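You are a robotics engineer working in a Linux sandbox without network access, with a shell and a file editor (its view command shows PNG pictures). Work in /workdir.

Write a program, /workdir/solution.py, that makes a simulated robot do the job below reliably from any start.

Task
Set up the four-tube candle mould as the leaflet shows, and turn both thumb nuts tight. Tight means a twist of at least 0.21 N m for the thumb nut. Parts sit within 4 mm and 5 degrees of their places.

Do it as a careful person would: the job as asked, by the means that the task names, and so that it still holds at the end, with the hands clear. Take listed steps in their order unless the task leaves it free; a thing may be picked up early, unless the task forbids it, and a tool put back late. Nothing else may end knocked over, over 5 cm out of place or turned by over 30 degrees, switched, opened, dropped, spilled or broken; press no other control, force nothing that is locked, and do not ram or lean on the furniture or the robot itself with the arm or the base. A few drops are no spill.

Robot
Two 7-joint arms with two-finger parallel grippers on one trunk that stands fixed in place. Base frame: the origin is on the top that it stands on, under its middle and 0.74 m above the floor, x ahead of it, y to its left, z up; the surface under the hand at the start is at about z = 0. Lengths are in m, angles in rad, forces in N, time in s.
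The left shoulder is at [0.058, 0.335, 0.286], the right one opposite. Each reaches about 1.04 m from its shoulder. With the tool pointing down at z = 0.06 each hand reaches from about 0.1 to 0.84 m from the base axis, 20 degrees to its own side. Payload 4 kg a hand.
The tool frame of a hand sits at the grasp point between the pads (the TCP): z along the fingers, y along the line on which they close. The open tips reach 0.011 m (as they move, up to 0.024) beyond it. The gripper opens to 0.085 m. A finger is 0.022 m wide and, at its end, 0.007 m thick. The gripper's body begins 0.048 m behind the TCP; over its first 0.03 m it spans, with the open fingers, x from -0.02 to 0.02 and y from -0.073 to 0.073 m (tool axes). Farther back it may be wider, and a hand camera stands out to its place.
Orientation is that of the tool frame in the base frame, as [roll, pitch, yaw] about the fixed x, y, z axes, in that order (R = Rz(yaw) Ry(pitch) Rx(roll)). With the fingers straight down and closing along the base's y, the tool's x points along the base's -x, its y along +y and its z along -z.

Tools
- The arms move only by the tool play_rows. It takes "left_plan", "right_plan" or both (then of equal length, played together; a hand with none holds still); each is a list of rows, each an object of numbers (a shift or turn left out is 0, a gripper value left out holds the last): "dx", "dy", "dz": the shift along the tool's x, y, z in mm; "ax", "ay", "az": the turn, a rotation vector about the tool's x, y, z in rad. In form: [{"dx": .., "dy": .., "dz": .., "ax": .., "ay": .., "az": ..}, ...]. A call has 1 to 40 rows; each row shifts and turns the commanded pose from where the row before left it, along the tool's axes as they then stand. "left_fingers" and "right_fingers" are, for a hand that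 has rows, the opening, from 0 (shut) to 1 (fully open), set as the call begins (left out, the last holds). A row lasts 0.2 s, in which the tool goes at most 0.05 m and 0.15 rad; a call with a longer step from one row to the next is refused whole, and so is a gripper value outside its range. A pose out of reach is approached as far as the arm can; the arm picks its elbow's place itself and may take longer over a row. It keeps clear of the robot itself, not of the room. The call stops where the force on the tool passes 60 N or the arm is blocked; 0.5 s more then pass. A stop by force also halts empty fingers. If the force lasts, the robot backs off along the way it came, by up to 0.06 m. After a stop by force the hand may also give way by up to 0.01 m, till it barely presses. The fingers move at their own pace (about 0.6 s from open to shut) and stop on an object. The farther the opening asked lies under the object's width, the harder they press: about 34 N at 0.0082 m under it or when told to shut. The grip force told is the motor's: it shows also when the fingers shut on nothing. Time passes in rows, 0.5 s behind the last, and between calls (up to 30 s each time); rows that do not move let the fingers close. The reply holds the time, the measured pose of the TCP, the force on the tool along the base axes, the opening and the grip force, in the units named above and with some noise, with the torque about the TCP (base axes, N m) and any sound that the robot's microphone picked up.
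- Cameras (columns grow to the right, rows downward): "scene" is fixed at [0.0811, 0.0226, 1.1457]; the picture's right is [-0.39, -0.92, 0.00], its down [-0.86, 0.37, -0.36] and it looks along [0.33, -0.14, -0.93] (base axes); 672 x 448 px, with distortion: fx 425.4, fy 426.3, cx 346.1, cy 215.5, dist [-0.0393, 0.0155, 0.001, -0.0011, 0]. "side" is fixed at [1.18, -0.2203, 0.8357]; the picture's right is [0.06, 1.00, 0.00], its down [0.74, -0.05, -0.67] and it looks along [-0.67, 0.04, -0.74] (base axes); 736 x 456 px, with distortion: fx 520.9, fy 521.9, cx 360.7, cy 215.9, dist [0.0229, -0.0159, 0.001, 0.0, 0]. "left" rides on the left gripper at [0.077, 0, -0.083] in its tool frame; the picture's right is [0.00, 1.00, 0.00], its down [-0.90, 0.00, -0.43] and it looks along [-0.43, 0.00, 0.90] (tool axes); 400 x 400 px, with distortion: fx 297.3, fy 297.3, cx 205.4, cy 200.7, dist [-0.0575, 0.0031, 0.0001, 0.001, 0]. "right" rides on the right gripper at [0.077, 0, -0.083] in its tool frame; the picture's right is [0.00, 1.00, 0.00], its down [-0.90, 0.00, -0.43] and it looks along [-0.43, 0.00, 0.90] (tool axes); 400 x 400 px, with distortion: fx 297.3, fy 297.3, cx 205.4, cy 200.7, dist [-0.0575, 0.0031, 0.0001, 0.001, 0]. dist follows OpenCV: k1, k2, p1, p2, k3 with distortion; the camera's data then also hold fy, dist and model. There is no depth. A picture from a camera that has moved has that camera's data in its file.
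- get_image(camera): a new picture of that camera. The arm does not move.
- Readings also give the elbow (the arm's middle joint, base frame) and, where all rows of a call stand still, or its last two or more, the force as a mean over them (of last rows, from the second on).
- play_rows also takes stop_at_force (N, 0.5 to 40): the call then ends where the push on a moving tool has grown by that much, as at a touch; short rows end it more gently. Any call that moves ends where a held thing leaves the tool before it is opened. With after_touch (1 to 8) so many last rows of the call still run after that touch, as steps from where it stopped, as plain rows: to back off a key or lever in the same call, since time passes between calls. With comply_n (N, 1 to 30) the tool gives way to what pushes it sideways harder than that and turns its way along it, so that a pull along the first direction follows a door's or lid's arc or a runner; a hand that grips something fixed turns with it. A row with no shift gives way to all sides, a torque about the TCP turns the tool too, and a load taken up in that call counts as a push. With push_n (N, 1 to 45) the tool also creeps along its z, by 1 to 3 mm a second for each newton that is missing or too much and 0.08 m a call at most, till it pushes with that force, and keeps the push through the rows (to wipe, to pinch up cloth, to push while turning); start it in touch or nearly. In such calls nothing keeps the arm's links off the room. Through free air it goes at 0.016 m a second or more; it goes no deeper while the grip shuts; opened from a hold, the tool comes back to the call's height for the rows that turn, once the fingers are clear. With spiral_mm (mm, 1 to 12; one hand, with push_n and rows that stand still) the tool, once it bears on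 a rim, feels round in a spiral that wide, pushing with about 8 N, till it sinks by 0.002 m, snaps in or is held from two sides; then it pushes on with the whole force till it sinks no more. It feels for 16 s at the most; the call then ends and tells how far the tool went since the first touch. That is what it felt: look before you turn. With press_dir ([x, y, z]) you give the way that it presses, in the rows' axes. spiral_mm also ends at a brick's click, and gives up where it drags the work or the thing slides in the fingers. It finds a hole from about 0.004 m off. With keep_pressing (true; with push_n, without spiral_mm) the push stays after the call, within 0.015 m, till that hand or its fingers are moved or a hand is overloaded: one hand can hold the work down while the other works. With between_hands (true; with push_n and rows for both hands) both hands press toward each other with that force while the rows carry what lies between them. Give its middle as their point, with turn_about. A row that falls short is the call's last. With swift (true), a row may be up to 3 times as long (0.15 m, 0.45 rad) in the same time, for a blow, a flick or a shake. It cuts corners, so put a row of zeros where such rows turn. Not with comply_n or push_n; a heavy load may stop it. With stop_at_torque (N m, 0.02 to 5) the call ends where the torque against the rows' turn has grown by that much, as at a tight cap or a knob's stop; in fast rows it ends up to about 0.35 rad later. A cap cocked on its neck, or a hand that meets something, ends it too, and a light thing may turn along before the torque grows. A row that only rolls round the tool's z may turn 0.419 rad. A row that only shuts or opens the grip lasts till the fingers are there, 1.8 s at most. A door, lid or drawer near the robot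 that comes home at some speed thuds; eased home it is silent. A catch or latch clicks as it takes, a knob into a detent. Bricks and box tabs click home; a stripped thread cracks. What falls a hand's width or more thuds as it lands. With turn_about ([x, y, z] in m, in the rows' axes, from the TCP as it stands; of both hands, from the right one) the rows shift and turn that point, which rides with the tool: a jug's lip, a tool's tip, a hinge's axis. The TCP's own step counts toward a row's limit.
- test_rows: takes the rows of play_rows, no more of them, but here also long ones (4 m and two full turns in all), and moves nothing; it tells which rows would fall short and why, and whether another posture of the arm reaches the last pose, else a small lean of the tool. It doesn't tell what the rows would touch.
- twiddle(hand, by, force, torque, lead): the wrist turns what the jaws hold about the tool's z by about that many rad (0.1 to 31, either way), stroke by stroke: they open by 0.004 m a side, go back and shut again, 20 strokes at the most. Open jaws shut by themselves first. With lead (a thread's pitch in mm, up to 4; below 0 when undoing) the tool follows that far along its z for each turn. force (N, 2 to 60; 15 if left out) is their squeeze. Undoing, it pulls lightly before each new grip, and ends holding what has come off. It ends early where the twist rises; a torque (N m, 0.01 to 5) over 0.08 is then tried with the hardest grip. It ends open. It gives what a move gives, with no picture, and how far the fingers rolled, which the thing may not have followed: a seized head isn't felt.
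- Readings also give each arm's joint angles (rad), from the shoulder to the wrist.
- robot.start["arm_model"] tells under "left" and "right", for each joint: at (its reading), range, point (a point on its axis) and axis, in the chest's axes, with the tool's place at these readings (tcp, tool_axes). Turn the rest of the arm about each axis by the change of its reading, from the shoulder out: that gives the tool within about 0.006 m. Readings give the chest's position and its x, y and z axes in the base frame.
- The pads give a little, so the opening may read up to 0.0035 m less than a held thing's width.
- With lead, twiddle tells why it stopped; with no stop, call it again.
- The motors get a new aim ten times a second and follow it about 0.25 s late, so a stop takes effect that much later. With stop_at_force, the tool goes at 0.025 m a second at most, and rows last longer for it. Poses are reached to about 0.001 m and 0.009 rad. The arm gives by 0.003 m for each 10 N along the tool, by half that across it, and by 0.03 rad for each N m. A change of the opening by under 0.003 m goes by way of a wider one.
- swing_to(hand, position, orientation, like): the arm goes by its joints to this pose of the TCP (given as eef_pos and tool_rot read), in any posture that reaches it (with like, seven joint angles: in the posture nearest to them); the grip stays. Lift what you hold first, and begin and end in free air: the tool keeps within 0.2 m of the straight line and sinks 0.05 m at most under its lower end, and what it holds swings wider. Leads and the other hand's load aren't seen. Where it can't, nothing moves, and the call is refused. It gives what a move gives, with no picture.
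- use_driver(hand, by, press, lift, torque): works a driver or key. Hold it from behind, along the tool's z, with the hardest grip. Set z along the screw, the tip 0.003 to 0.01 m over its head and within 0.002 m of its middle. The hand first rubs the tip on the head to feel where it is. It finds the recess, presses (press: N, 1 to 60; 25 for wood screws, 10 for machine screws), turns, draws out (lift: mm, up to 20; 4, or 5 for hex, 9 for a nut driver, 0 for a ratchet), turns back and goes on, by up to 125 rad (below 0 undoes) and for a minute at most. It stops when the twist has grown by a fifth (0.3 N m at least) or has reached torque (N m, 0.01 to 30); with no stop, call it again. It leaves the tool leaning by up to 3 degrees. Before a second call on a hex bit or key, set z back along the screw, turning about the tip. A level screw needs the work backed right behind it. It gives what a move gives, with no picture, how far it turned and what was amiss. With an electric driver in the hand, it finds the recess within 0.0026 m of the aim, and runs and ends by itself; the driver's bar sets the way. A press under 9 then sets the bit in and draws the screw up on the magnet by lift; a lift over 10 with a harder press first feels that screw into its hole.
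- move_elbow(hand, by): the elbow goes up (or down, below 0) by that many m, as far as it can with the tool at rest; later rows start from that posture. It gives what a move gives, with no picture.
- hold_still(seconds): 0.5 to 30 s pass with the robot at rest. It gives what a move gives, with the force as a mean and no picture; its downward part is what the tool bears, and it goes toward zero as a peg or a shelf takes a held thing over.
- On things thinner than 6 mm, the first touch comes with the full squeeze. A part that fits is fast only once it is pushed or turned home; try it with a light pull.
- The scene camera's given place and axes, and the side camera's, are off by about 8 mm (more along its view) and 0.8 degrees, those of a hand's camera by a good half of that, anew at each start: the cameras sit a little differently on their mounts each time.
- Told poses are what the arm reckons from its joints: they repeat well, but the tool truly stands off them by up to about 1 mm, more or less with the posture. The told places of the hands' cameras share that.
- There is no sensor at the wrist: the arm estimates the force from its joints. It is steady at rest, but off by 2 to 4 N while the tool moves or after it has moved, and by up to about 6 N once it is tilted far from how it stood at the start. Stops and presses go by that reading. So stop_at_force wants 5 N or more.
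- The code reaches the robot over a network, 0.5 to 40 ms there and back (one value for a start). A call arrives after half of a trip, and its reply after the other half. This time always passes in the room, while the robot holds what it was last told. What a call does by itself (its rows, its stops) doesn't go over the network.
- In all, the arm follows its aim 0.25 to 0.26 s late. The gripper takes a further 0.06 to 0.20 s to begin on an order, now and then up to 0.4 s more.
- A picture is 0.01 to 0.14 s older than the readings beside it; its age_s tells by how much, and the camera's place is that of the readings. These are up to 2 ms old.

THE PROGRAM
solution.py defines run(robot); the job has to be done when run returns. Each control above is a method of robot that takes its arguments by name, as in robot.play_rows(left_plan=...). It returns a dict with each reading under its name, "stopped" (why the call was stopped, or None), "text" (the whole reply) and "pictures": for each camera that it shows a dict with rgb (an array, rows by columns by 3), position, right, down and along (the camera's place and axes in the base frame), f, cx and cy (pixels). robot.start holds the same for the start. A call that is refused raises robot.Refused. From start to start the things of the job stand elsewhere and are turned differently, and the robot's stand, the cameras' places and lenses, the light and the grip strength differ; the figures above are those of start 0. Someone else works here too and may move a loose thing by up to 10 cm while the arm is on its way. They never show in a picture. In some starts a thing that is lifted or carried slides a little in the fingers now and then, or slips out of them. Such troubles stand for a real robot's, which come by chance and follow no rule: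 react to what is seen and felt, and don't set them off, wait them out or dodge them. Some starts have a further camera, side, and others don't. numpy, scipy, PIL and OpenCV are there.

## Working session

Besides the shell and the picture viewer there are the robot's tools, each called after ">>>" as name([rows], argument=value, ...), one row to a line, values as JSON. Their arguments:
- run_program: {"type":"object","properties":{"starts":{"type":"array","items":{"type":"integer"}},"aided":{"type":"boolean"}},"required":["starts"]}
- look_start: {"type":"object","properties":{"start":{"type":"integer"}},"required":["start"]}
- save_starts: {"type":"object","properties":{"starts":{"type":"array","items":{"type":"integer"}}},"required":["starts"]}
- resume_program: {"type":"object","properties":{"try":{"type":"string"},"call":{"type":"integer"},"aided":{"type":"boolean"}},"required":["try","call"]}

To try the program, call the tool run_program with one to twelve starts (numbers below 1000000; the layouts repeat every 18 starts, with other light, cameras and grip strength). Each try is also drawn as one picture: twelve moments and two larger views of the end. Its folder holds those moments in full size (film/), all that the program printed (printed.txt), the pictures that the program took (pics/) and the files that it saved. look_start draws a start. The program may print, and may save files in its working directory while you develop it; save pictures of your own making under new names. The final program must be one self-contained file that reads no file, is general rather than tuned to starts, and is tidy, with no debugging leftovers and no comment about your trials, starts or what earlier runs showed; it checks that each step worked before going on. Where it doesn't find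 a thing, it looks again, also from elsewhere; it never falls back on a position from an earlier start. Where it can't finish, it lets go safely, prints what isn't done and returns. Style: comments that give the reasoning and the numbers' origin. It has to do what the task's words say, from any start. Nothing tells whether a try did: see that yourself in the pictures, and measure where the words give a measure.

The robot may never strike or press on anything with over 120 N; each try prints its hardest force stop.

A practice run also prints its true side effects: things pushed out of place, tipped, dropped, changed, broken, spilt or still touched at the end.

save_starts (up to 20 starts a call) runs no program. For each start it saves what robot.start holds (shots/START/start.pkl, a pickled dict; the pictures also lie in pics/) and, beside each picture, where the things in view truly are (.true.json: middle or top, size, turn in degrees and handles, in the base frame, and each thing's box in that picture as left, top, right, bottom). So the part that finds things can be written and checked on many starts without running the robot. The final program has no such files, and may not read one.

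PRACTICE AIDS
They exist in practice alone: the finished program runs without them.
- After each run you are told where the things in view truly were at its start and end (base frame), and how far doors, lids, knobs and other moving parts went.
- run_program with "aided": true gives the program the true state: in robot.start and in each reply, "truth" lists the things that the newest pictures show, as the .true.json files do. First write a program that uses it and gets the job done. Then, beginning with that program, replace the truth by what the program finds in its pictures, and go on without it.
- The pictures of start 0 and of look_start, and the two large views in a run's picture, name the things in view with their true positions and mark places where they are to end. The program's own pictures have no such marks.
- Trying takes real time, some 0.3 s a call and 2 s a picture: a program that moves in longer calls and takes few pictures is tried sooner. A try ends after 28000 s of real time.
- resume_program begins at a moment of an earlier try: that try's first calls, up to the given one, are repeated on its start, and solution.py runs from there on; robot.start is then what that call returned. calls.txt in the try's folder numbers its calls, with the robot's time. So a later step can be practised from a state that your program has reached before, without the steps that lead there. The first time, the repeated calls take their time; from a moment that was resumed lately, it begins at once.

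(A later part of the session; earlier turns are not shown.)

```bash
cd /workdir && sed -n 1,420p solution.py
```

```text
"""Set up the four-tube candle mould and turn both thumb nuts tight.

The leaflet's order: four wick pins into the holes of the base, four tubes over the pins, two spacer sleeves
over the studs, the top plate with its pan upward, two thumb nuts with the boss downward.

The fixed cameras are off by a centimetre or more on the table, so they only tell where to look. Everything is
measured with the hand cameras, which are first calibrated on the mould's base, by fitting the known outline of
a part to its edges in the pictures. Each part is looked at again just before it is gripped, measured in the hand,
lowered by feel and inspected once it is let go. Whatever goes wrong raises Trouble, which has one remedy: put
down what is held, look at everything again and go on from what is really there.

Lengths are in m, angles in rad, forces in N. The sizes of the parts are measured on the parts, their colours on
pictures of them; the figures for the robot come from its description or are measured on it.
"""
from contextlib import suppress
from itertools import chain, product

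import cv2
import numpy as np
from scipy.spatial.transform import Rotation


class Trouble(Exception):
    """A step did not turn out as it should."""


class Refusal(Trouble):
    """The robot refused a move, so nothing has moved."""


# ---------------------------------------------------------------------------------------------------- geometry

UP = np.array([0.0, 0.0, 1.0])


def turn(rotvec):
    return cv2.Rodrigues(np.asarray(rotvec, float))[0]


def turn_of(matrix):
    return Rotation.from_matrix(matrix).as_rotvec()


def about_z(angle):
    return turn(UP * angle)


def heading(vector):
    return float(np.arctan2(vector[1], vector[0]))


def wrap(angle, period=2 * np.pi):
    return (angle + period / 2) % period - period / 2


def norm(vector):
    return float(np.linalg.norm(vector))


def unit(vector):
    return vector / (np.linalg.norm(vector, axis=-1, keepdims=True) + 1e-12)


def at(xy, z):
    return np.array([xy[0], xy[1], z], float)


def apart(a, b):
    """The distance of two points as seen from above."""
    return float(np.hypot(a[0] - b[0], a[1] - b[1]))


def onto(a, b):
    """The shortest rotation that takes direction a to direction b."""
    axis = np.cross(a, b)
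    return turn(unit(axis) * np.arctan2(norm(axis), a @ b))


def attitude(azimuth, lean=0.0):
    """A tool with the fingers down and its x (the camera's side) toward azimuth; lean tips the fingers that way."""
    return about_z(azimuth) @ turn([0, -lean, 0]) @ np.diag([1.0, -1.0, -1.0])


class Pose:
    """A rigid frame. Calling it takes points out of the frame; @ chains two frames."""

    def __init__(self, pos, rot=np.eye(3)):
        self.pos, self.rot = np.array(pos, float), rot

    def __call__(self, points):
        return np.asarray(points) @ self.rot.T + self.pos

    def __matmul__(self, other):
        return Pose(self(other.pos), self.rot @ other.rot)

    def inverse(self):
        return Pose(-self.pos @ self.rot, self.rot.T)

    def shifted(self, by):
        return Pose(self.pos + by, self.rot)

    def at_height(self, z):
        return Pose(at(self.pos, z), self.rot)

    def nudged(self, by, pivot=0.0):
        """Shifted by by[:3] and turned by by[3:6] about the point that lies `pivot` up its own z."""
        rot = turn(by[3:6]) @ self.rot
        return Pose(self.pos + by[:3] + (self.axis - rot[:, 2]) * pivot, rot)

    @property
    def axis(self):
        return self.rot[:, 2]

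    @property
    def tilt(self):
        return float(np.arccos(np.clip(self.rot[2, 2], -1, 1)))

    @property
    def yaw(self):
        return heading(self.rot[:, 0])


def ticks(low, high, step):
    """From low to high, both included, in equal steps no longer than `step`."""
    return np.linspace(low, high, int(np.ceil((high - low) / step)) + 1)


def circle(radius, z, x=0.0, n=36):
    angle = np.arange(n) * 2 * np.pi / n
    return np.stack([x + radius * np.cos(angle), radius * np.sin(angle), np.full(n, z)], 1)


def drum(radius, low, high, x=0.0):
    """Points on the wall of an upright cylinder."""
    return np.vstack([circle(radius, z, x) for z in ticks(low, high, 0.01)])


def box(xs, ys, zs, step=1.0):
    """A lattice of points that fills a box; with no step, only its corners."""
    return np.stack(np.meshgrid(*[ticks(*ends, step) for ends in (xs, ys, zs)]), -1).reshape(-1, 3)


def stretches(loop, keep):
    """The unbroken pieces of a closed line of points for which `keep` holds."""
    order = np.roll(np.arange(len(loop)), -keep.argmin())
    pieces = np.split(order, np.flatnonzero(np.diff(keep[order])) + 1)
    return [loop[piece] for piece in pieces if keep[piece[0]] and len(piece) > 2]


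# ---------------------------------------------------------------------------------------------------- pictures

WOOD = np.array([172, 135, 87], np.float32)  # the table top's colour, to which every picture is balanced
GAMMA = 1.5  # undoes the camera's tone curve, so that a blurred edge lies half way up its slope
BLEED = 0.5  # px by which blur may make all outlines of a thing look wider or narrower


def balanced(rgb):
    """The picture with less grain, and with brightness and colour cast evened out by the wood that it shows."""
    rgb = cv2.GaussianBlur(np.asarray(rgb, np.float32), (0, 0), 0.6) + 6  # the offset steadies ratios in the dark
    pixels = rgb[::3, ::3].reshape(-1, 3)
    red, green, blue = np.log(pixels / WOOD).T
    # Wood is what comes within a camera's cast (15 %) and exposure (a factor of 1.8) of its colour.
    wood = pixels[(abs(red - green) < 0.14) & (abs(blue - green) < 0.15) & (abs(green) < 0.6)]
    return rgb * WOOD / np.median(wood, 0) if len(wood) > 0.03 * len(pixels) else rgb


def colour_maps(rgb):
    """Named maps of a balanced picture: one for each material, and one for each kind of edge."""
    red, green, blue = np.moveaxis(rgb, 2, 0)
    # Colour ratios don't change with shade. Wood lies at r, b = 0.24, -0.44, bare metal at 0.04, -0.04. Each term
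    # is a straight border between two materials in that plane, scaled to rise from 0 to 1 across their gap.
    r, b = np.log(red / green), np.log(blue / green)
    materials = {
        "green": np.minimum(-r - 0.55 * b, 0.1 - r) / 0.2 - 0.3,
        "red": (r + 0.55 * b) / 0.4 - 0.1,
        "blue": np.minimum(b + 0.14, 0.04 - r) / 0.12,
        "brass": np.min([-b - 1.6 * r, -2 * b - 0.5, 4 * r], 0) / 0.24 - 0.35,
        "wood": np.min([r - 0.08, 0.5 - r, -0.2 - b, 0.75 + b], 0) / 0.1,
        "grey": np.min([r + 0.06, 0.24 - r, 0.32 + b, (green - 85) / 400], 0) / 0.07,
        "black": (100 - rgb.max(2)) / 35,
    }
    maps = {name: np.clip(share, 0, 1) for name, share in materials.items()}
    # The edge maps fall by about 1 from inside a thing to outside. Most are linear in the light, which is what blur
    # mixes. "redder" is nil for wood (172 / 135 = 1.27) however it is shaded. "thinner" shows what is narrower
    # than 4 px, and "faint" is the least step that is more than grain.
    light = (rgb / 135) ** GAMMA * (135 / GAMMA)
    red, green, blue = np.moveaxis(light, 2, 0)
    redder = (red - 1.27 ** GAMMA * green) / 40
    broad = cv2.medianBlur(rgb.clip(0, 255).astype(np.uint8), 9)
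    maps.update(greener=(0.8 ** GAMMA * green - red) / 40, redder=redder, unred=-redder,
                unyellow=(1.2 * blue - green) / 40, brassier=-b - 1.6 * r,
                greyer=-4 * np.clip(np.hypot(r - 0.04, b + 0.04), 0.06, 0.3), hue=4 * np.dstack([r, b]),
                lighter=green / 50, darker=-green / 50, any=light / 80,
                thinner=np.linalg.norm(rgb - broad, axis=2) / 20, faint=0.02 + green / 1000)
    return maps


class View:
    """One picture with its camera."""

    def __init__(self, picture):
        self.lens = np.array([[picture["f"], 0, picture["cx"]],
                              [0, picture.get("fy", picture["f"]), picture["cy"]], [0, 0, 1.0]])
        self.dist = np.array(picture.get("dist", np.zeros(5)), float)
        axes = np.array([picture["right"], picture["down"], picture["along"]]).T
        self.told = self.camera = Pose(picture["position"], Rotation.from_matrix(axes).as_matrix())
        self.tool = None  # the tool's pose, for a hand camera
        self.rgb = balanced(picture["rgb"])
        self.maps = colour_maps(self.rgb)
        self.covered = np.zeros(self.rgb.shape[:2], np.uint8)  # what the hand itself hides

    def remount(self, mount):
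        """Correct the camera's told pose by a shift and a turn in its own axes."""
        self.camera = self.told @ Pose(mount[:3], turn(mount[3:]))

    def project(self, points):
        """Pixels of points. The lens model is capped so that points far out of view don't fold back into it."""
        local = (np.asarray(points) - self.camera.pos) @ self.camera.rot
        depth = np.maximum(local[..., 2], 1e-3)
        x, y = local[..., 0] / depth, local[..., 1] / depth
        k1, k2, p1, p2, k3 = self.dist
        rr = np.minimum(x * x + y * y, 1.5)
        gain = 1 + rr * (k1 + rr * (k2 + rr * k3)) + 2 * np.clip(p1 * y + p2 * x, -0.01, 0.01)
        return np.stack([x * gain + p2 * rr, y * gain + p1 * rr], -1) * np.diag(self.lens)[:2] + self.lens[:2, 2]

    def on_level(self, pixels, z):
        """Where the rays of the pixels reach the height z."""
        flat = cv2.undistortPoints(np.asarray(pixels, float).reshape(-1, 1, 2), self.lens, self.dist)[:, 0]
        rays = unit(np.column_stack([flat, np.ones(len(flat))]) @ self.camera.rot.T)
        return self.camera.pos + rays * (z - self.camera.pos[2]) / np.minimum(rays[:, 2:], -0.05)

    def sample(self, name, pixels):
        image, grid = self.maps[name], np.asarray(pixels, np.float32)
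        values = cv2.remap(image, grid.reshape(len(grid), -1, 2), None, cv2.INTER_LINEAR,
                           borderMode=cv2.BORDER_REPLICATE)
        return values.reshape(grid.shape[:-1] + image.shape[2:])

    def shadow(self, solids):
        """The pixels that convex solids take up, with a margin of 2 px for blur."""
        mask = np.zeros_like(self.covered)
        for solid in solids:
            hull = cv2.convexHull(np.clip(self.project(solid), -8000, 8000).round().astype(np.int32))
            cv2.fillConvexPoly(mask, hull, 1)
        return cv2.dilate(mask, np.ones((5, 5), np.uint8))

    def shows(self, pixels, hidden=0):
        """Which pixels lie in the picture, neither behind the hand nor in the mask `hidden`."""
        height, width = self.covered.shape
        u, v = np.moveaxis(np.asarray(pixels).round().astype(int), -1, 0)
        inside = (u > 2) & (u < width - 3) & (v > 2) & (v < height - 3)
        return inside & ((self.covered | hidden)[v.clip(0, height - 1), u.clip(0, width - 1)] == 0)

    def outline(self, pose, solid):
        """The points of a convex solid, in its own frame, that make its silhouette: one every 3 px."""
        pixels = self.project(pose(solid)).astype(np.float32)
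        hull = cv2.convexHull(pixels, clockwise=True, returnPoints=False)[:, 0]
        hull = np.append(hull, hull[0])
        way = np.append(0, np.cumsum(np.linalg.norm(np.diff(pixels[hull], axis=0), axis=1)))
        marks = np.linspace(0, way[-1], int(np.clip(way[-1] / 3, 24, 200)), endpoint=False)
        return np.stack([np.interp(marks, way, coordinate) for coordinate in solid[hull].T], 1)

    def outlines(self, pose, solids):
        """The silhouette of several solids together: the pieces of each outline that lie outside all the others."""
        loops = [self.outline(pose, solid) for solid in solids]
        flats = [self.project(pose(loop)).astype(np.float32) for loop in loops]
        for loop, flat in zip(loops, flats):
            depths = [[cv2.pointPolygonTest(other, pixel, True) for pixel in flat.tolist()]
                      for other in flats if other is not flat]
            yield from stretches(loop, np.max(depths, 0) < -0.5)

    def match(self, pose, edge, name, reach, hidden):
        """Find the steepest fall of a map within `reach` px across each point of an edge.

        Returns a function that tells for any pose by how many px the edge's points miss these falls.
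        """
        pixels = self.project(pose(edge))
        along = unit(np.gradient(pixels, axis=0))
        outward = np.stack([-along[:, 1], along[:, 0]], 1)
        steps = np.arange(-reach - 1.5, reach + 1.6, 0.25)
        profile = self.sample(name, pixels[:, None] + outward[:, None] * steps[:, None])
        fall, steps = profile[:, :-8] - profile[:, 8:], steps[4:-4]  # over 2 px, the width of the blur
        if fall.ndim == 3:
            fall = np.linalg.norm(fall, axis=2)
        rows, best = np.arange(len(edge)), fall[:, 2:-2].argmax(1) + 2
        before, peak, after = fall[rows, best - 2], fall[rows, best], fall[rows, best + 2]
        vertex = 0.25 * (before - after) / np.minimum(before + after - 2 * peak, -1e-6)  # of a parabola
        offset = steps[best] + np.clip(vertex, -0.5, 0.5)
        good = (hidden is None or self.shows(pixels, hidden)) & (peak > self.sample("faint", pixels))
        found = (pixels + outward * offset[:, None])[good]
        return lambda pose: ((self.project(pose(edge[good])) - found) * outward[good]).sum(1)

    def agreement(self, points, name, shifts, hidden):
        """For each shift of an edge: the sum of its points' scores, and how many of them are in sight.

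        A point scores 1 where the map falls across the edge and not along it, whatever the contrast.
        """
        along = unit(np.gradient(self.project(points), axis=0))
        outward = along[:, ::-1] * [-1, 1]
        pixels = self.project(points + shifts[:, None])
        across, beside = [self.sample(name, pixels - way) - self.sample(name, pixels + way) for way in (outward, along)]
        if across.ndim == 3:
            across, beside = np.linalg.norm(across, axis=2), np.linalg.norm(beside, axis=2)
        score = (across * abs(across) - beside ** 2) / (across ** 2 + beside ** 2 + self.sample("faint", pixels) ** 2)
        shown = self.shows(pixels, hidden)
        return np.array([(np.maximum(score, -0.3) * shown).sum(1), shown.sum(1)])

    def patches(self, name, z):
        """Length, width, area and pose of each patch of a material, taken to lie at the height z."""
        mask = ((self.maps[name] > 0.5) & (self.covered == 0)).astype(np.uint8)
        mask = cv2.morphologyEx(mask, cv2.MORPH_CLOSE, np.ones((3, 3), np.uint8))
        for contour in cv2.findContours(mask, cv2.RETR_EXTERNAL, cv2.CHAIN_APPROX_NONE)[0]:
            if len(contour) >= 10:
                flat = self.on_level(contour, z)[:, :2].astype(np.float32)
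                middle, (length, width), angle = cv2.minAreaRect(flat)
                if length < width:
                    length, width, angle = width, length, angle + 90
                yield length, width, cv2.contourArea(flat), Pose(at(middle, z), about_z(np.radians(angle)))


def solve(residuals, x, slack, scale):
    """Least squares that discounts misses beyond twice `scale` and expects each unknown within its `slack` of 0."""
    for _ in range(2):
        now = residuals(x)
        jacobian = np.stack([(residuals(x + step) - now) * 1e3 for step in np.diag(slack) * 1e-3], 1)
        change = np.zeros(len(x))
        for _ in range(5):
            weight = 1 / (scale ** 2 + (now + jacobian @ change) ** 2 / 4)
            normal = jacobian.T @ (jacobian * weight[:, None]) + np.eye(len(x))
            change = -np.linalg.solve(normal, jacobian.T @ (weight * now) + x / slack)
        x = x + change * slack
    return x


def fit(views, edges, pose, slack, reaches, solids, pivot=0.0, shift=0.0, mount=None):
    """Move a thing's pose till its edges lie on those in the views, searching ever less far (`reaches`, in px).

    The unknowns are a shift, a turn and the bleed. `solids` are what may hide the thing. Given `mount`, the hand
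    camera's mount is fitted into it as well; the pads of the open fingers then serve as a near target.
    """
    slack = np.maximum([*slack, BLEED if mount is None else 0.1], 1e-7)
    x = np.zeros(len(slack))
    x[:3] = shift
    masks = [view.shadow(solids) for view in views]

    def residuals(x):
        if mount is not None:
            mount[:] = x[6:12]
            for view in views:
                view.remount(mount)
        moved = pose.nudged(x, pivot)
        return np.concatenate([misses(moved) for misses in matches] + [misses(tool) for tool, misses in pads]) + x[-1]

    for reach in reaches:
        now = pose.nudged(x, pivot)
        matches = [view.match(now, edge, name, reach, hidden)
                   for view, hidden in zip(views, masks) for edge, name in edges(view, now)]
        pads = [(view.tool, view.match(view.tool, edge, "darker", 2 * reach - 1.5, None))
                for view in views for edge in PAD_EDGES if mount is not None]
        x = solve(residuals, x, slack, max(0.3, reach / 5))  # a sharp edge is placed to about 0.3 px
        residuals(x)  # leaves the mount at its solution
    return pose.nudged(x, pivot)


def support(views, edges, pose, solids, shifts=np.zeros((1, 3))):
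    """How well the views bear out a thing at each shift of a pose, from 0 to 1.

    The worst view or kind of edge counts as much as all together, since a chance match holds in only some. One
    with few points in sight (against 6) is drawn toward the whole.
    """
    sums = {}
    for view in views:
        hidden = view.shadow(solids)
        for edge, name in edges(view, pose):
            agreement = view.agreement(pose(edge), name, shifts, hidden)
            for key in (None, view, name):
                sums[key] = sums.get(key, 0) + agreement
    total, count = sums.pop(None)
    whole = np.maximum(total, 0) / np.maximum(count, 8)
    scores = np.array([(np.maximum(total, 0) + 6 * whole) / (count + 6) for total, count in sums.values()])
    return np.sqrt(scores.min(0) * scores.mean(0))


class Survey:
    """Several views of one place, laid over each other as plans: only what is at a plan's height coincides."""

    CELL, HALF = 0.0015, 0.27  # a pixel, and about half a picture, of a hand camera from 0.44 m

    def __init__(self, views, middle):
        self.views, self.middle = views, middle
        span = np.arange(-self.HALF, self.HALF, self.CELL)
        self.grid = np.stack(np.meshgrid(span, span, [0.0]), -1)[:, :, 0] + at(middle, 0)
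        self.pixels = {}

    def covers(self, point):
        return apart(point, self.middle) < self.HALF and all(view.shows(view.project(point)) for view in self.views)

    def plans(self, name, z):
        """A map as each view shows it at the height z."""
        if z not in self.pixels:
            self.pixels[z] = [view.project(self.grid + UP * z) for view in self.views]
        return np.array([view.sample(name, pixels) * view.shows(pixels)
                         for view, pixels in zip(self.views, self.pixels[z])])

    def mean(self, plan, inside, size):
        """The mean of a plan over the shape inside(x, y) about each cell."""
        span = np.arange(-int(size / self.CELL), int(size / self.CELL) + 1) * self.CELL
        kernel = inside(*np.meshgrid(span, span)).astype(np.float32)
        return cv2.filter2D(plan, -1, kernel / kernel.sum(), borderType=cv2.BORDER_CONSTANT)

    def ring(self, plan, inner, outer):
        return self.mean(plan, lambda x, y: (np.hypot(x, y) >= inner) & (np.hypot(x, y) <= outer), outer)

    def peaks(self, score, least, spacing, most=8):
        score = score.astype(np.float32)
        for _ in range(most):
            _, best, _, (column, row) = cv2.minMaxLoc(score)
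            if best < least:
                return
            cv2.circle(score, (column, row), int(spacing / self.CELL), -np.inf, -1)
            yield row, column
```

```bash
cd /workdir && ls -d */*044* *044* 2>/dev/null | head -20; for f in $(find . -path '*044*' -name printed.txt | sort); do echo "== $f"; cat $f; done
```

```text
runs/044_start612
runs/044_start613
runs/044_start614
runs/044_start615
runs/044_start616
runs/044_start617
runs/044_start618
runs/044_start619
runs/044_start620
runs/044_start621
runs/044_start622
runs/044_start623
shots/1044
== ./runs/044_start612/printed.txt
The mould is set up and both thumb nuts are tight.
== ./runs/044_start613/printed.txt
Looking again: the wick pin is not between the fingers.
Looking again: the spacer sleeve is not between the fingers.
Looking again: the thumb nut is not between the fingers.
The mould is set up and both thumb nuts are tight.
== ./runs/044_start614/printed.txt
Looking again: the wick pin is not between the fingers.
Looking again: the spacer sleeve is not between the fingers.
The mould is set up and both thumb nuts are tight.
== ./runs/044_start615/printed.txt
The mould is set up and both thumb nuts are tight.
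== ./runs/044_start616/printed.txt
The mould is set up and both thumb nuts are tight.
== ./runs/044_start617/printed.txt
The mould is set up and both thumb nuts are tight.
== ./runs/044_start618/printed.txt
The mould is set up and both thumb nuts are tight.
== ./runs/044_start619/printed.txt
Looking again: the wick pin is not between the fingers.
Looking again: the thumb nut is not between the fingers.
The mould is set up and both thumb nuts are tight.
== ./runs/044_start620/printed.txt
Looking again: the wick pin is not between the fingers.
Looking again: the spacer sleeve does not sit in its place.
Looking again: the spacer sleeve does not go into its place.
The mould is set up and both thumb nuts are tight.
== ./runs/044_start621/printed.txt
Looking again: the thumb nut is not between the fingers.
The mould is set up and both thumb nuts are tight.
== ./runs/044_start622/printed.txt
Looking again: the wick pin is not between the fingers.
Looking again: the tube is not where it was seen.
Looking again: it is not clear how the thumb nut lies.
The mould is set up and both thumb nuts are tight.
== ./runs/044_start623/printed.txt
Looking again: the spacer sleeve is not between the fingers.
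The mould is set up and both thumb nuts are tight.
```

```bash
cd /workdir && sed -n 1640,1942p solution.py
```

```text
        if arm.feel(tool):  # near the end, that is just the ground beside it
            if arm.tool.pos[2] > tool.pos[2] + part.under + 0.01:
                raise Trouble(f"the fingers met something over the {part.name}")
            arm.move([arm.aim.shifted(UP * 0.002)])
        if part.pose.tilt < 0.1 and part.length > 0.1 and 0.005 < part.lowest() < 0.015 and not self.on_base(part):
            self.pegs.append(Peg(Pose(at(part.pose.pos, BOARD))))
        self.origins.setdefault(type(part), []).append(part.pose)
        arm.take(part, grip)
        arm.plumb(arm.aim.shifted(UP * 0.025), step=0.008)  # slowly, till it is off its holder
        arm.rise()

    def check_hold(self, view):
        """Correct the pose of the part in the fingers; the answer is whether the view shows it."""
        arm, part = self.arm, self.arm.part
        seen = part.refit_held(view)
        arm.hold = arm.tool.inverse() @ part.pose
        return seen

    def take_aim(self, seat):
        """Measure the held part and its target in one picture, so that the errors of arm and camera drop out."""
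        view, part = self.arm.look(), self.arm.part
        if not part.target and not self.track_base([view]):
            raise Trouble("the base is not where it was seen")
        seen = self.check_hold(view)
        if part.target:
            expected = (self.base.pose @ seat).at_height(0)
            target = part.target(expected)
            view.covered |= part.silhouette(view)
            in_sight = view.shows(view.project(np.vstack(target.bodies()))).mean()
            if in_sight > 0.15 and target.refit([view], [], 0.006, yaw=0.0):
                self.place_base(self.base.pose.shifted(target.pose.pos - expected.pos))
            elif in_sight > 0.4:
                raise Trouble(f"there is no {target.name} under the {part.name}")
        return seen

    def over(self, seat, height, aside=0.0):
        """The tool's pose that brings the held part's foot to a height over its seat."""
        return (self.base.pose @ seat.shifted(aside)).at_height(height) @ self.arm.hold.inverse()

    def gauge(self, seat):
        """Find how far a pin hangs below the fingers by touching it down beside its hole (radius 5 mm)."""
        arm, pin = self.arm, self.arm.part
        sides = [np.array([0, y, 0]) for y in (-0.007, 0.007)]
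        aside = max(sides, key=lambda side: clearance(self.over(seat, BASE_TOP, side), pin.width, self.cloud(pin)))
        arm.travel(self.over(seat, CLEAR, aside))
        self.track_base([arm.look()])
        arm.move([self.over(seat, CLEAR, aside)])
        if not arm.feel(self.over(seat, 0.005, aside)):
            raise Trouble("the wick pin does not meet the base")
        arm.hold = arm.tool.inverse() @ pin.pose.at_height(BASE_TOP)
        arm.move([self.over(seat, pin.entry, aside)])

    def offer(self, seat):
        """Bring the held part to just over its seat, by feel, since it may hang lower than it seems."""
        arm, part = self.arm, self.arm.part
        self.check_hold(arm.look())
        arm.travel(self.over(seat, CLEAR))
        self.take_aim(seat)
        arm.move([self.over(seat, part.pose.pos[2])])
        if arm.feel(self.over(seat, part.entry)):
            arm.move([arm.aim.shifted(UP * 0.008)])

    def insert(self, arm, part, seat):
        """Lower the held part till it bears. If that is too high, lift it and try a little to one side.

        It is not rubbed about under pressure: 3 N sideways at the top of a stud would tip the light base.
        """
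        if isinstance(part, Pin):
            self.gauge(seat)
        else:
            self.offer(seat)
        for tries, aside in enumerate(HOPS * part.play):
            if tries in (0, 1, 8) and not self.take_aim(seat) and tries == 8:  # the outer ring is not tried blind
                raise Trouble(f"the {part.name} is not seen in the hand")
            arm.move([self.over(seat, (arm.aim @ arm.hold).pos[2], aside)])
            if not arm.feel(self.over(seat, seat.pos[2] - part.high - 0.008, aside), part.push):
                raise Trouble(f"the {part.name} meets nothing at its place")
            if part.pose.pos[2] < seat.pos[2] + part.high:
                return
            arm.move([arm.aim.shifted(UP * 0.008)])
        raise Trouble(f"the {part.name} does not go into its place")

    def plan_meeting(self, giver, taker):
        """Both tools' poses and the second grip for a hand-over, each hand coming from its own side."""
        options = []
        for grip in giver.part.counter_grips(giver.hold.inverse()):
            for rot in Rotation.random(600, random_state=0).as_matrix():  # attitudes about 20 degrees apart
                tools = {giver: Pose(MEETING, rot), taker: Pose(MEETING, rot) @ giver.hold @ grip}
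                inward = min(-tool.axis[1] * np.sign(arm.shoulder[1]) for arm, tool in tools.items())
                if inward > 0.3 and min(tool(HAND_BULK)[:, 2].min() for tool in tools.values()) > TALL:
                    strain = sum(max(arm.strain(tool), arm.strain(tool @ BACK)) for arm, tool in tools.items())
                    options.append((strain - 4 * inward, tools, grip))
        if not options:
            raise Trouble(f"the {giver.part.name} cannot be passed on as it is held")
        return min(options, key=lambda option: option[0])[1:]

    def hand_over(self, part):
        """Pass a part that was picked up lying to the other hand, which takes it by its head."""
        giver, taker = self.arm, self.other(self.arm)
        tools, grip = self.plan_meeting(giver, taker)
        giver.rise(TALL if part.round else MEETING[2])  # the long plate swings low as it turns
        giver.swing(tools[giver])
        taker.set_gap(part.width + WIDE)
        try:
            taker.swing(tools[taker] @ BACK)
            if taker.feel(tools[taker]):
                raise Trouble(f"the second hand met something before the {part.name}")
            taker.take(part, grip)
            self.arm = taker
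        finally:  # whichever hand does not have it withdraws
            idle = self.other(self.arm)
            idle.release()
            if norm(idle.tool.pos - tools[idle].pos) < 0.09:
                idle.move([tools[idle] @ BACK], step=0.01)
            idle.park()

    def rests(self, part):
        """Lists of poses in which a part could be put down, the safest first: the plate's rack, wide clearings."""
        origins = self.origins[type(part)]
        if not part.round:
            yield origins[:1]
        for radius in (0.09, 0.06, 0.035) if part.round else (0.14,):
            yield [Pose(spot) for spot in self.ground.clearings(radius) if self.in_range(spot)]
        yield origins[-1:]

    def set_down(self, goal):
        arm = self.arm
        arm.travel(goal @ arm.hold.inverse())
        self.check_hold(arm.look())
        tool = goal @ arm.hold.inverse()
        arm.plumb(tool.shifted(UP * 0.06))
        arm.feel(tool.shifted(-UP * 0.012))
        arm.release()
        arm.plumb(arm.above(arm.aim), step=0.015)

    def let_go(self):
        """Empty the hand without dropping anything, and raise it."""
        arm, part = self.arm, self.arm.part
        if part:
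            options = [self.plan_put(arm, part, arm.hold.inverse(), goals) for goals in self.rests(part)]
            for goal in [goal for cost, goal in options if cost < 20]:
                with suppress(Trouble):
                    if arm.part:
                        self.set_down(goal)
        with suppress(Trouble):  # with nowhere to go, it is lowered onto whatever is below
            if arm.part:
                arm.feel(arm.aim.shifted(-UP * min(part.lowest() + 0.005, 0.19)))
        arm.release()
        arm.rise()


# ----------------------------------------------------------------------------------------------------- the job

PITCH = 0.00125  # of the M8 studs
RUN = 38.0  # the turn that takes a nut the 7.5 mm from the start of the thread down to the plate


def persist(step, *arguments):
    """Give a whole stage of the job a second chance."""
    try:
        return step(*arguments)
    except Trouble as trouble:
        print(f"Trying once more: {trouble}.")
        return step(*arguments)


class Job(Hands):
    def __init__(self, robot):
        super().__init__(robot)
        self.tight = set()  # the seats of the nuts that have borne the torque

    def install(self, part, seat):
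        """Bring one part into a seat. It counts as seated only once it is seen there with the hand gone."""
        if isinstance(part, Nut):
            self.examine(part)
        elif not part.upright():
            self.remeasure(part)
        arm, part.pose, grip = self.plan(part, self.base.pose @ seat)
        arm.failed.append(part.pose @ grip)  # stays on the list if the fetch ends in trouble
        self.fetch(arm, part, grip)
        arm.failed.pop()
        if not from_above(grip):
            self.hand_over(part)
        if self.cluttered:
            raise Trouble(f"the {part.name} has to wait till the mould is checked")
        arm = self.arm
        cost, goal = self.plan_put(arm, part, arm.hold.inverse(), [self.base.pose @ seat])
        if cost > 40:
            raise Trouble(f"the {part.name} cannot be put in as it is held")
        self.insert(arm, part, self.base.pose.inverse() @ goal)
        arm.release()
        arm.plumb(arm.above(arm.aim), step=0.015)
        if not self.inspect(part, seat):
            raise Trouble(f"the {part.name} does not sit in its place")
        part.seat = seat

    def recover(self, part, trouble):
        print(f"Looking again: {trouble}.")
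        self.let_go()
        self.forget(part)
        self.survey(part.middle())
        if apart(part.middle(), self.base.pose.pos) > 0.2:
            self.survey(self.base.pose.pos)
        self.review()

    def assemble(self):
        """Work on the earliest step that is not complete, till none is left."""
        self.attempts = {kind: [] for kind in STEPS}
        while self.wanted():
            kind = self.wanted()[0]
            part = self.find(kind)
            if part is None:
                continue
            if len(self.attempts[kind]) >= len(kind.seats) + 7:
                raise Trouble(f"too many attempts at a {kind.name}")
            self.attempts[kind].append(part.middle())
            # Far seats are filled first, so that no load passes over a seated part; one on the base takes the nearest.
            choose = min if self.on_base(part) else max
            seat = choose(self.vacant(kind), key=lambda seat: apart(self.base.pose(seat.pos), part.pose.pos))
            try:
                self.install(part, seat)
            except Trouble as trouble:
                self.recover(part, trouble)

    def plan_turning(self, nut):
        """The arm and the azimuth from which the hand has room, and the wrist has range, for strokes of half a turn."""
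        def cost(option):
            arm, azimuth = option
            sweep = [Pose(nut.pose(UP * 0.02), attitude(azimuth - angle)) for angle in np.linspace(0, np.pi, 7)]
            doubt = max(self.space.doubt(tool(HAND_BULK)) for tool in sweep)
            stretch = max(0.0, norm(arm.wrist(sweep[0])) - 0.67)
            first, last = arm.inverse(sweep[0]), arm.inverse(sweep[-1])
            if first is None or last is None or (last[6] - first[6]) * arm.sense[6] < 0:
                return np.inf
            # During the strokes the robot places the elbow itself, and the right one has the shelf beside it.
            return arm.strain(sweep[3]) + 200 * doubt + 100 * stretch + 2 * (arm.name == "right")

        return min(((arm, azimuth) for arm in self.arms for azimuth in nut.spins()), key=cost)

    def screw(self, nut):
        """Turn a nut by up to 15 rad, after which the hand is centred anew. The answer is whether it is tight."""
        if not self.inspect(nut, nut.seat):
            raise Trouble("the thumb nut does not sit on its stud")
        arm, azimuth = self.plan_turning(nut)
        self.use(arm).travel(Pose(nut.pose.pos, attitude(azimuth)))
        arm.set_gap(0.043)
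        nut.refit([arm.look()], [], 0.002)
        tool = Pose(nut.pose(UP * 0.0255), attitude(azimuth))  # the tips stay 2.5 mm over the nut's foot
        arm.plumb(tool.shifted(UP * 0.02))
        if arm.feel(tool) and arm.tool.pos[2] > tool.pos[2] + 0.006:
            raise Trouble("the fingers met something over the thumb nut")
        # Half as much again as the task's 0.21 N m is asked for. Fingers that roll on beyond the end of the thread
        # are slipping at that, so the margin is then cut down to a seventh.
        reply = arm.command("twiddle", None, hand=arm.name, by=float(np.clip(RUN + 2 - nut.turned, 3, 15)),
                            lead=PITCH * 1000, torque=float(np.interp(nut.turned - RUN, [3, 9], [0.31, 0.24])))
        nut.turned += reply["fingers rolled"]
        firm = "torque asked" in (reply["stopped"] or "")
        if firm and nut.turned < RUN / 2 and nut.pose.pos[2] > nut.seat.pos[2] - 0.003:  # cocked: back it off
            arm.command("twiddle", None, hand=arm.name, by=-max(nut.turned, 1.0), lead=-PITCH * 1000, torque=0.4)
            raise Trouble("the thumb nut binds before it is down")
        arm.plumb(arm.above(arm.aim), step=0.015)
        return firm

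    def tighten(self, seat):
        self.tight.discard(seat)
        for _ in range(8):
            self.assemble()  # puts back whatever a mishap has taken off
            nut = next(part for part in self.parts if part.seat is seat)
            try:
                if self.screw(nut):
                    return self.tight.add(seat)
            except Trouble as trouble:
                self.recover(nut, trouble)
        raise Trouble("a thumb nut does not come tight")

    def work(self):
        self.base = Base(persist(self.spot_base))
        views = self.overview()
        for arm in self.arms:
            persist(self.calibrate, arm)
        self.leads = self.hints(views)
        persist(self.assemble)
        for seat in Nut.seats * 2:  # twice round, since the second nut may press the plate away from the first
            persist(self.tighten, seat)

    def undone(self):
        missing = [f"{len(self.vacant(kind))} x {kind.name} not in place" for kind in STEPS if self.vacant(kind)]
        loose = len(Nut.seats) - len(self.tight)
        return missing + [f"{loose} x thumb nut not tight"] * bool(loose)


def run(robot):
    job = Job(robot)
    try:
        job.work()
    except Trouble as trouble:
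        print(f"Stopped: {trouble}.")
        with suppress(Trouble):
            job.let_go()
    with suppress(Trouble):
        job.arm.park()
    undone = job.undone()
    print(f"Not done: {', '.join(undone)}." if undone else "The mould is set up and both thumb nuts are tight.")
```

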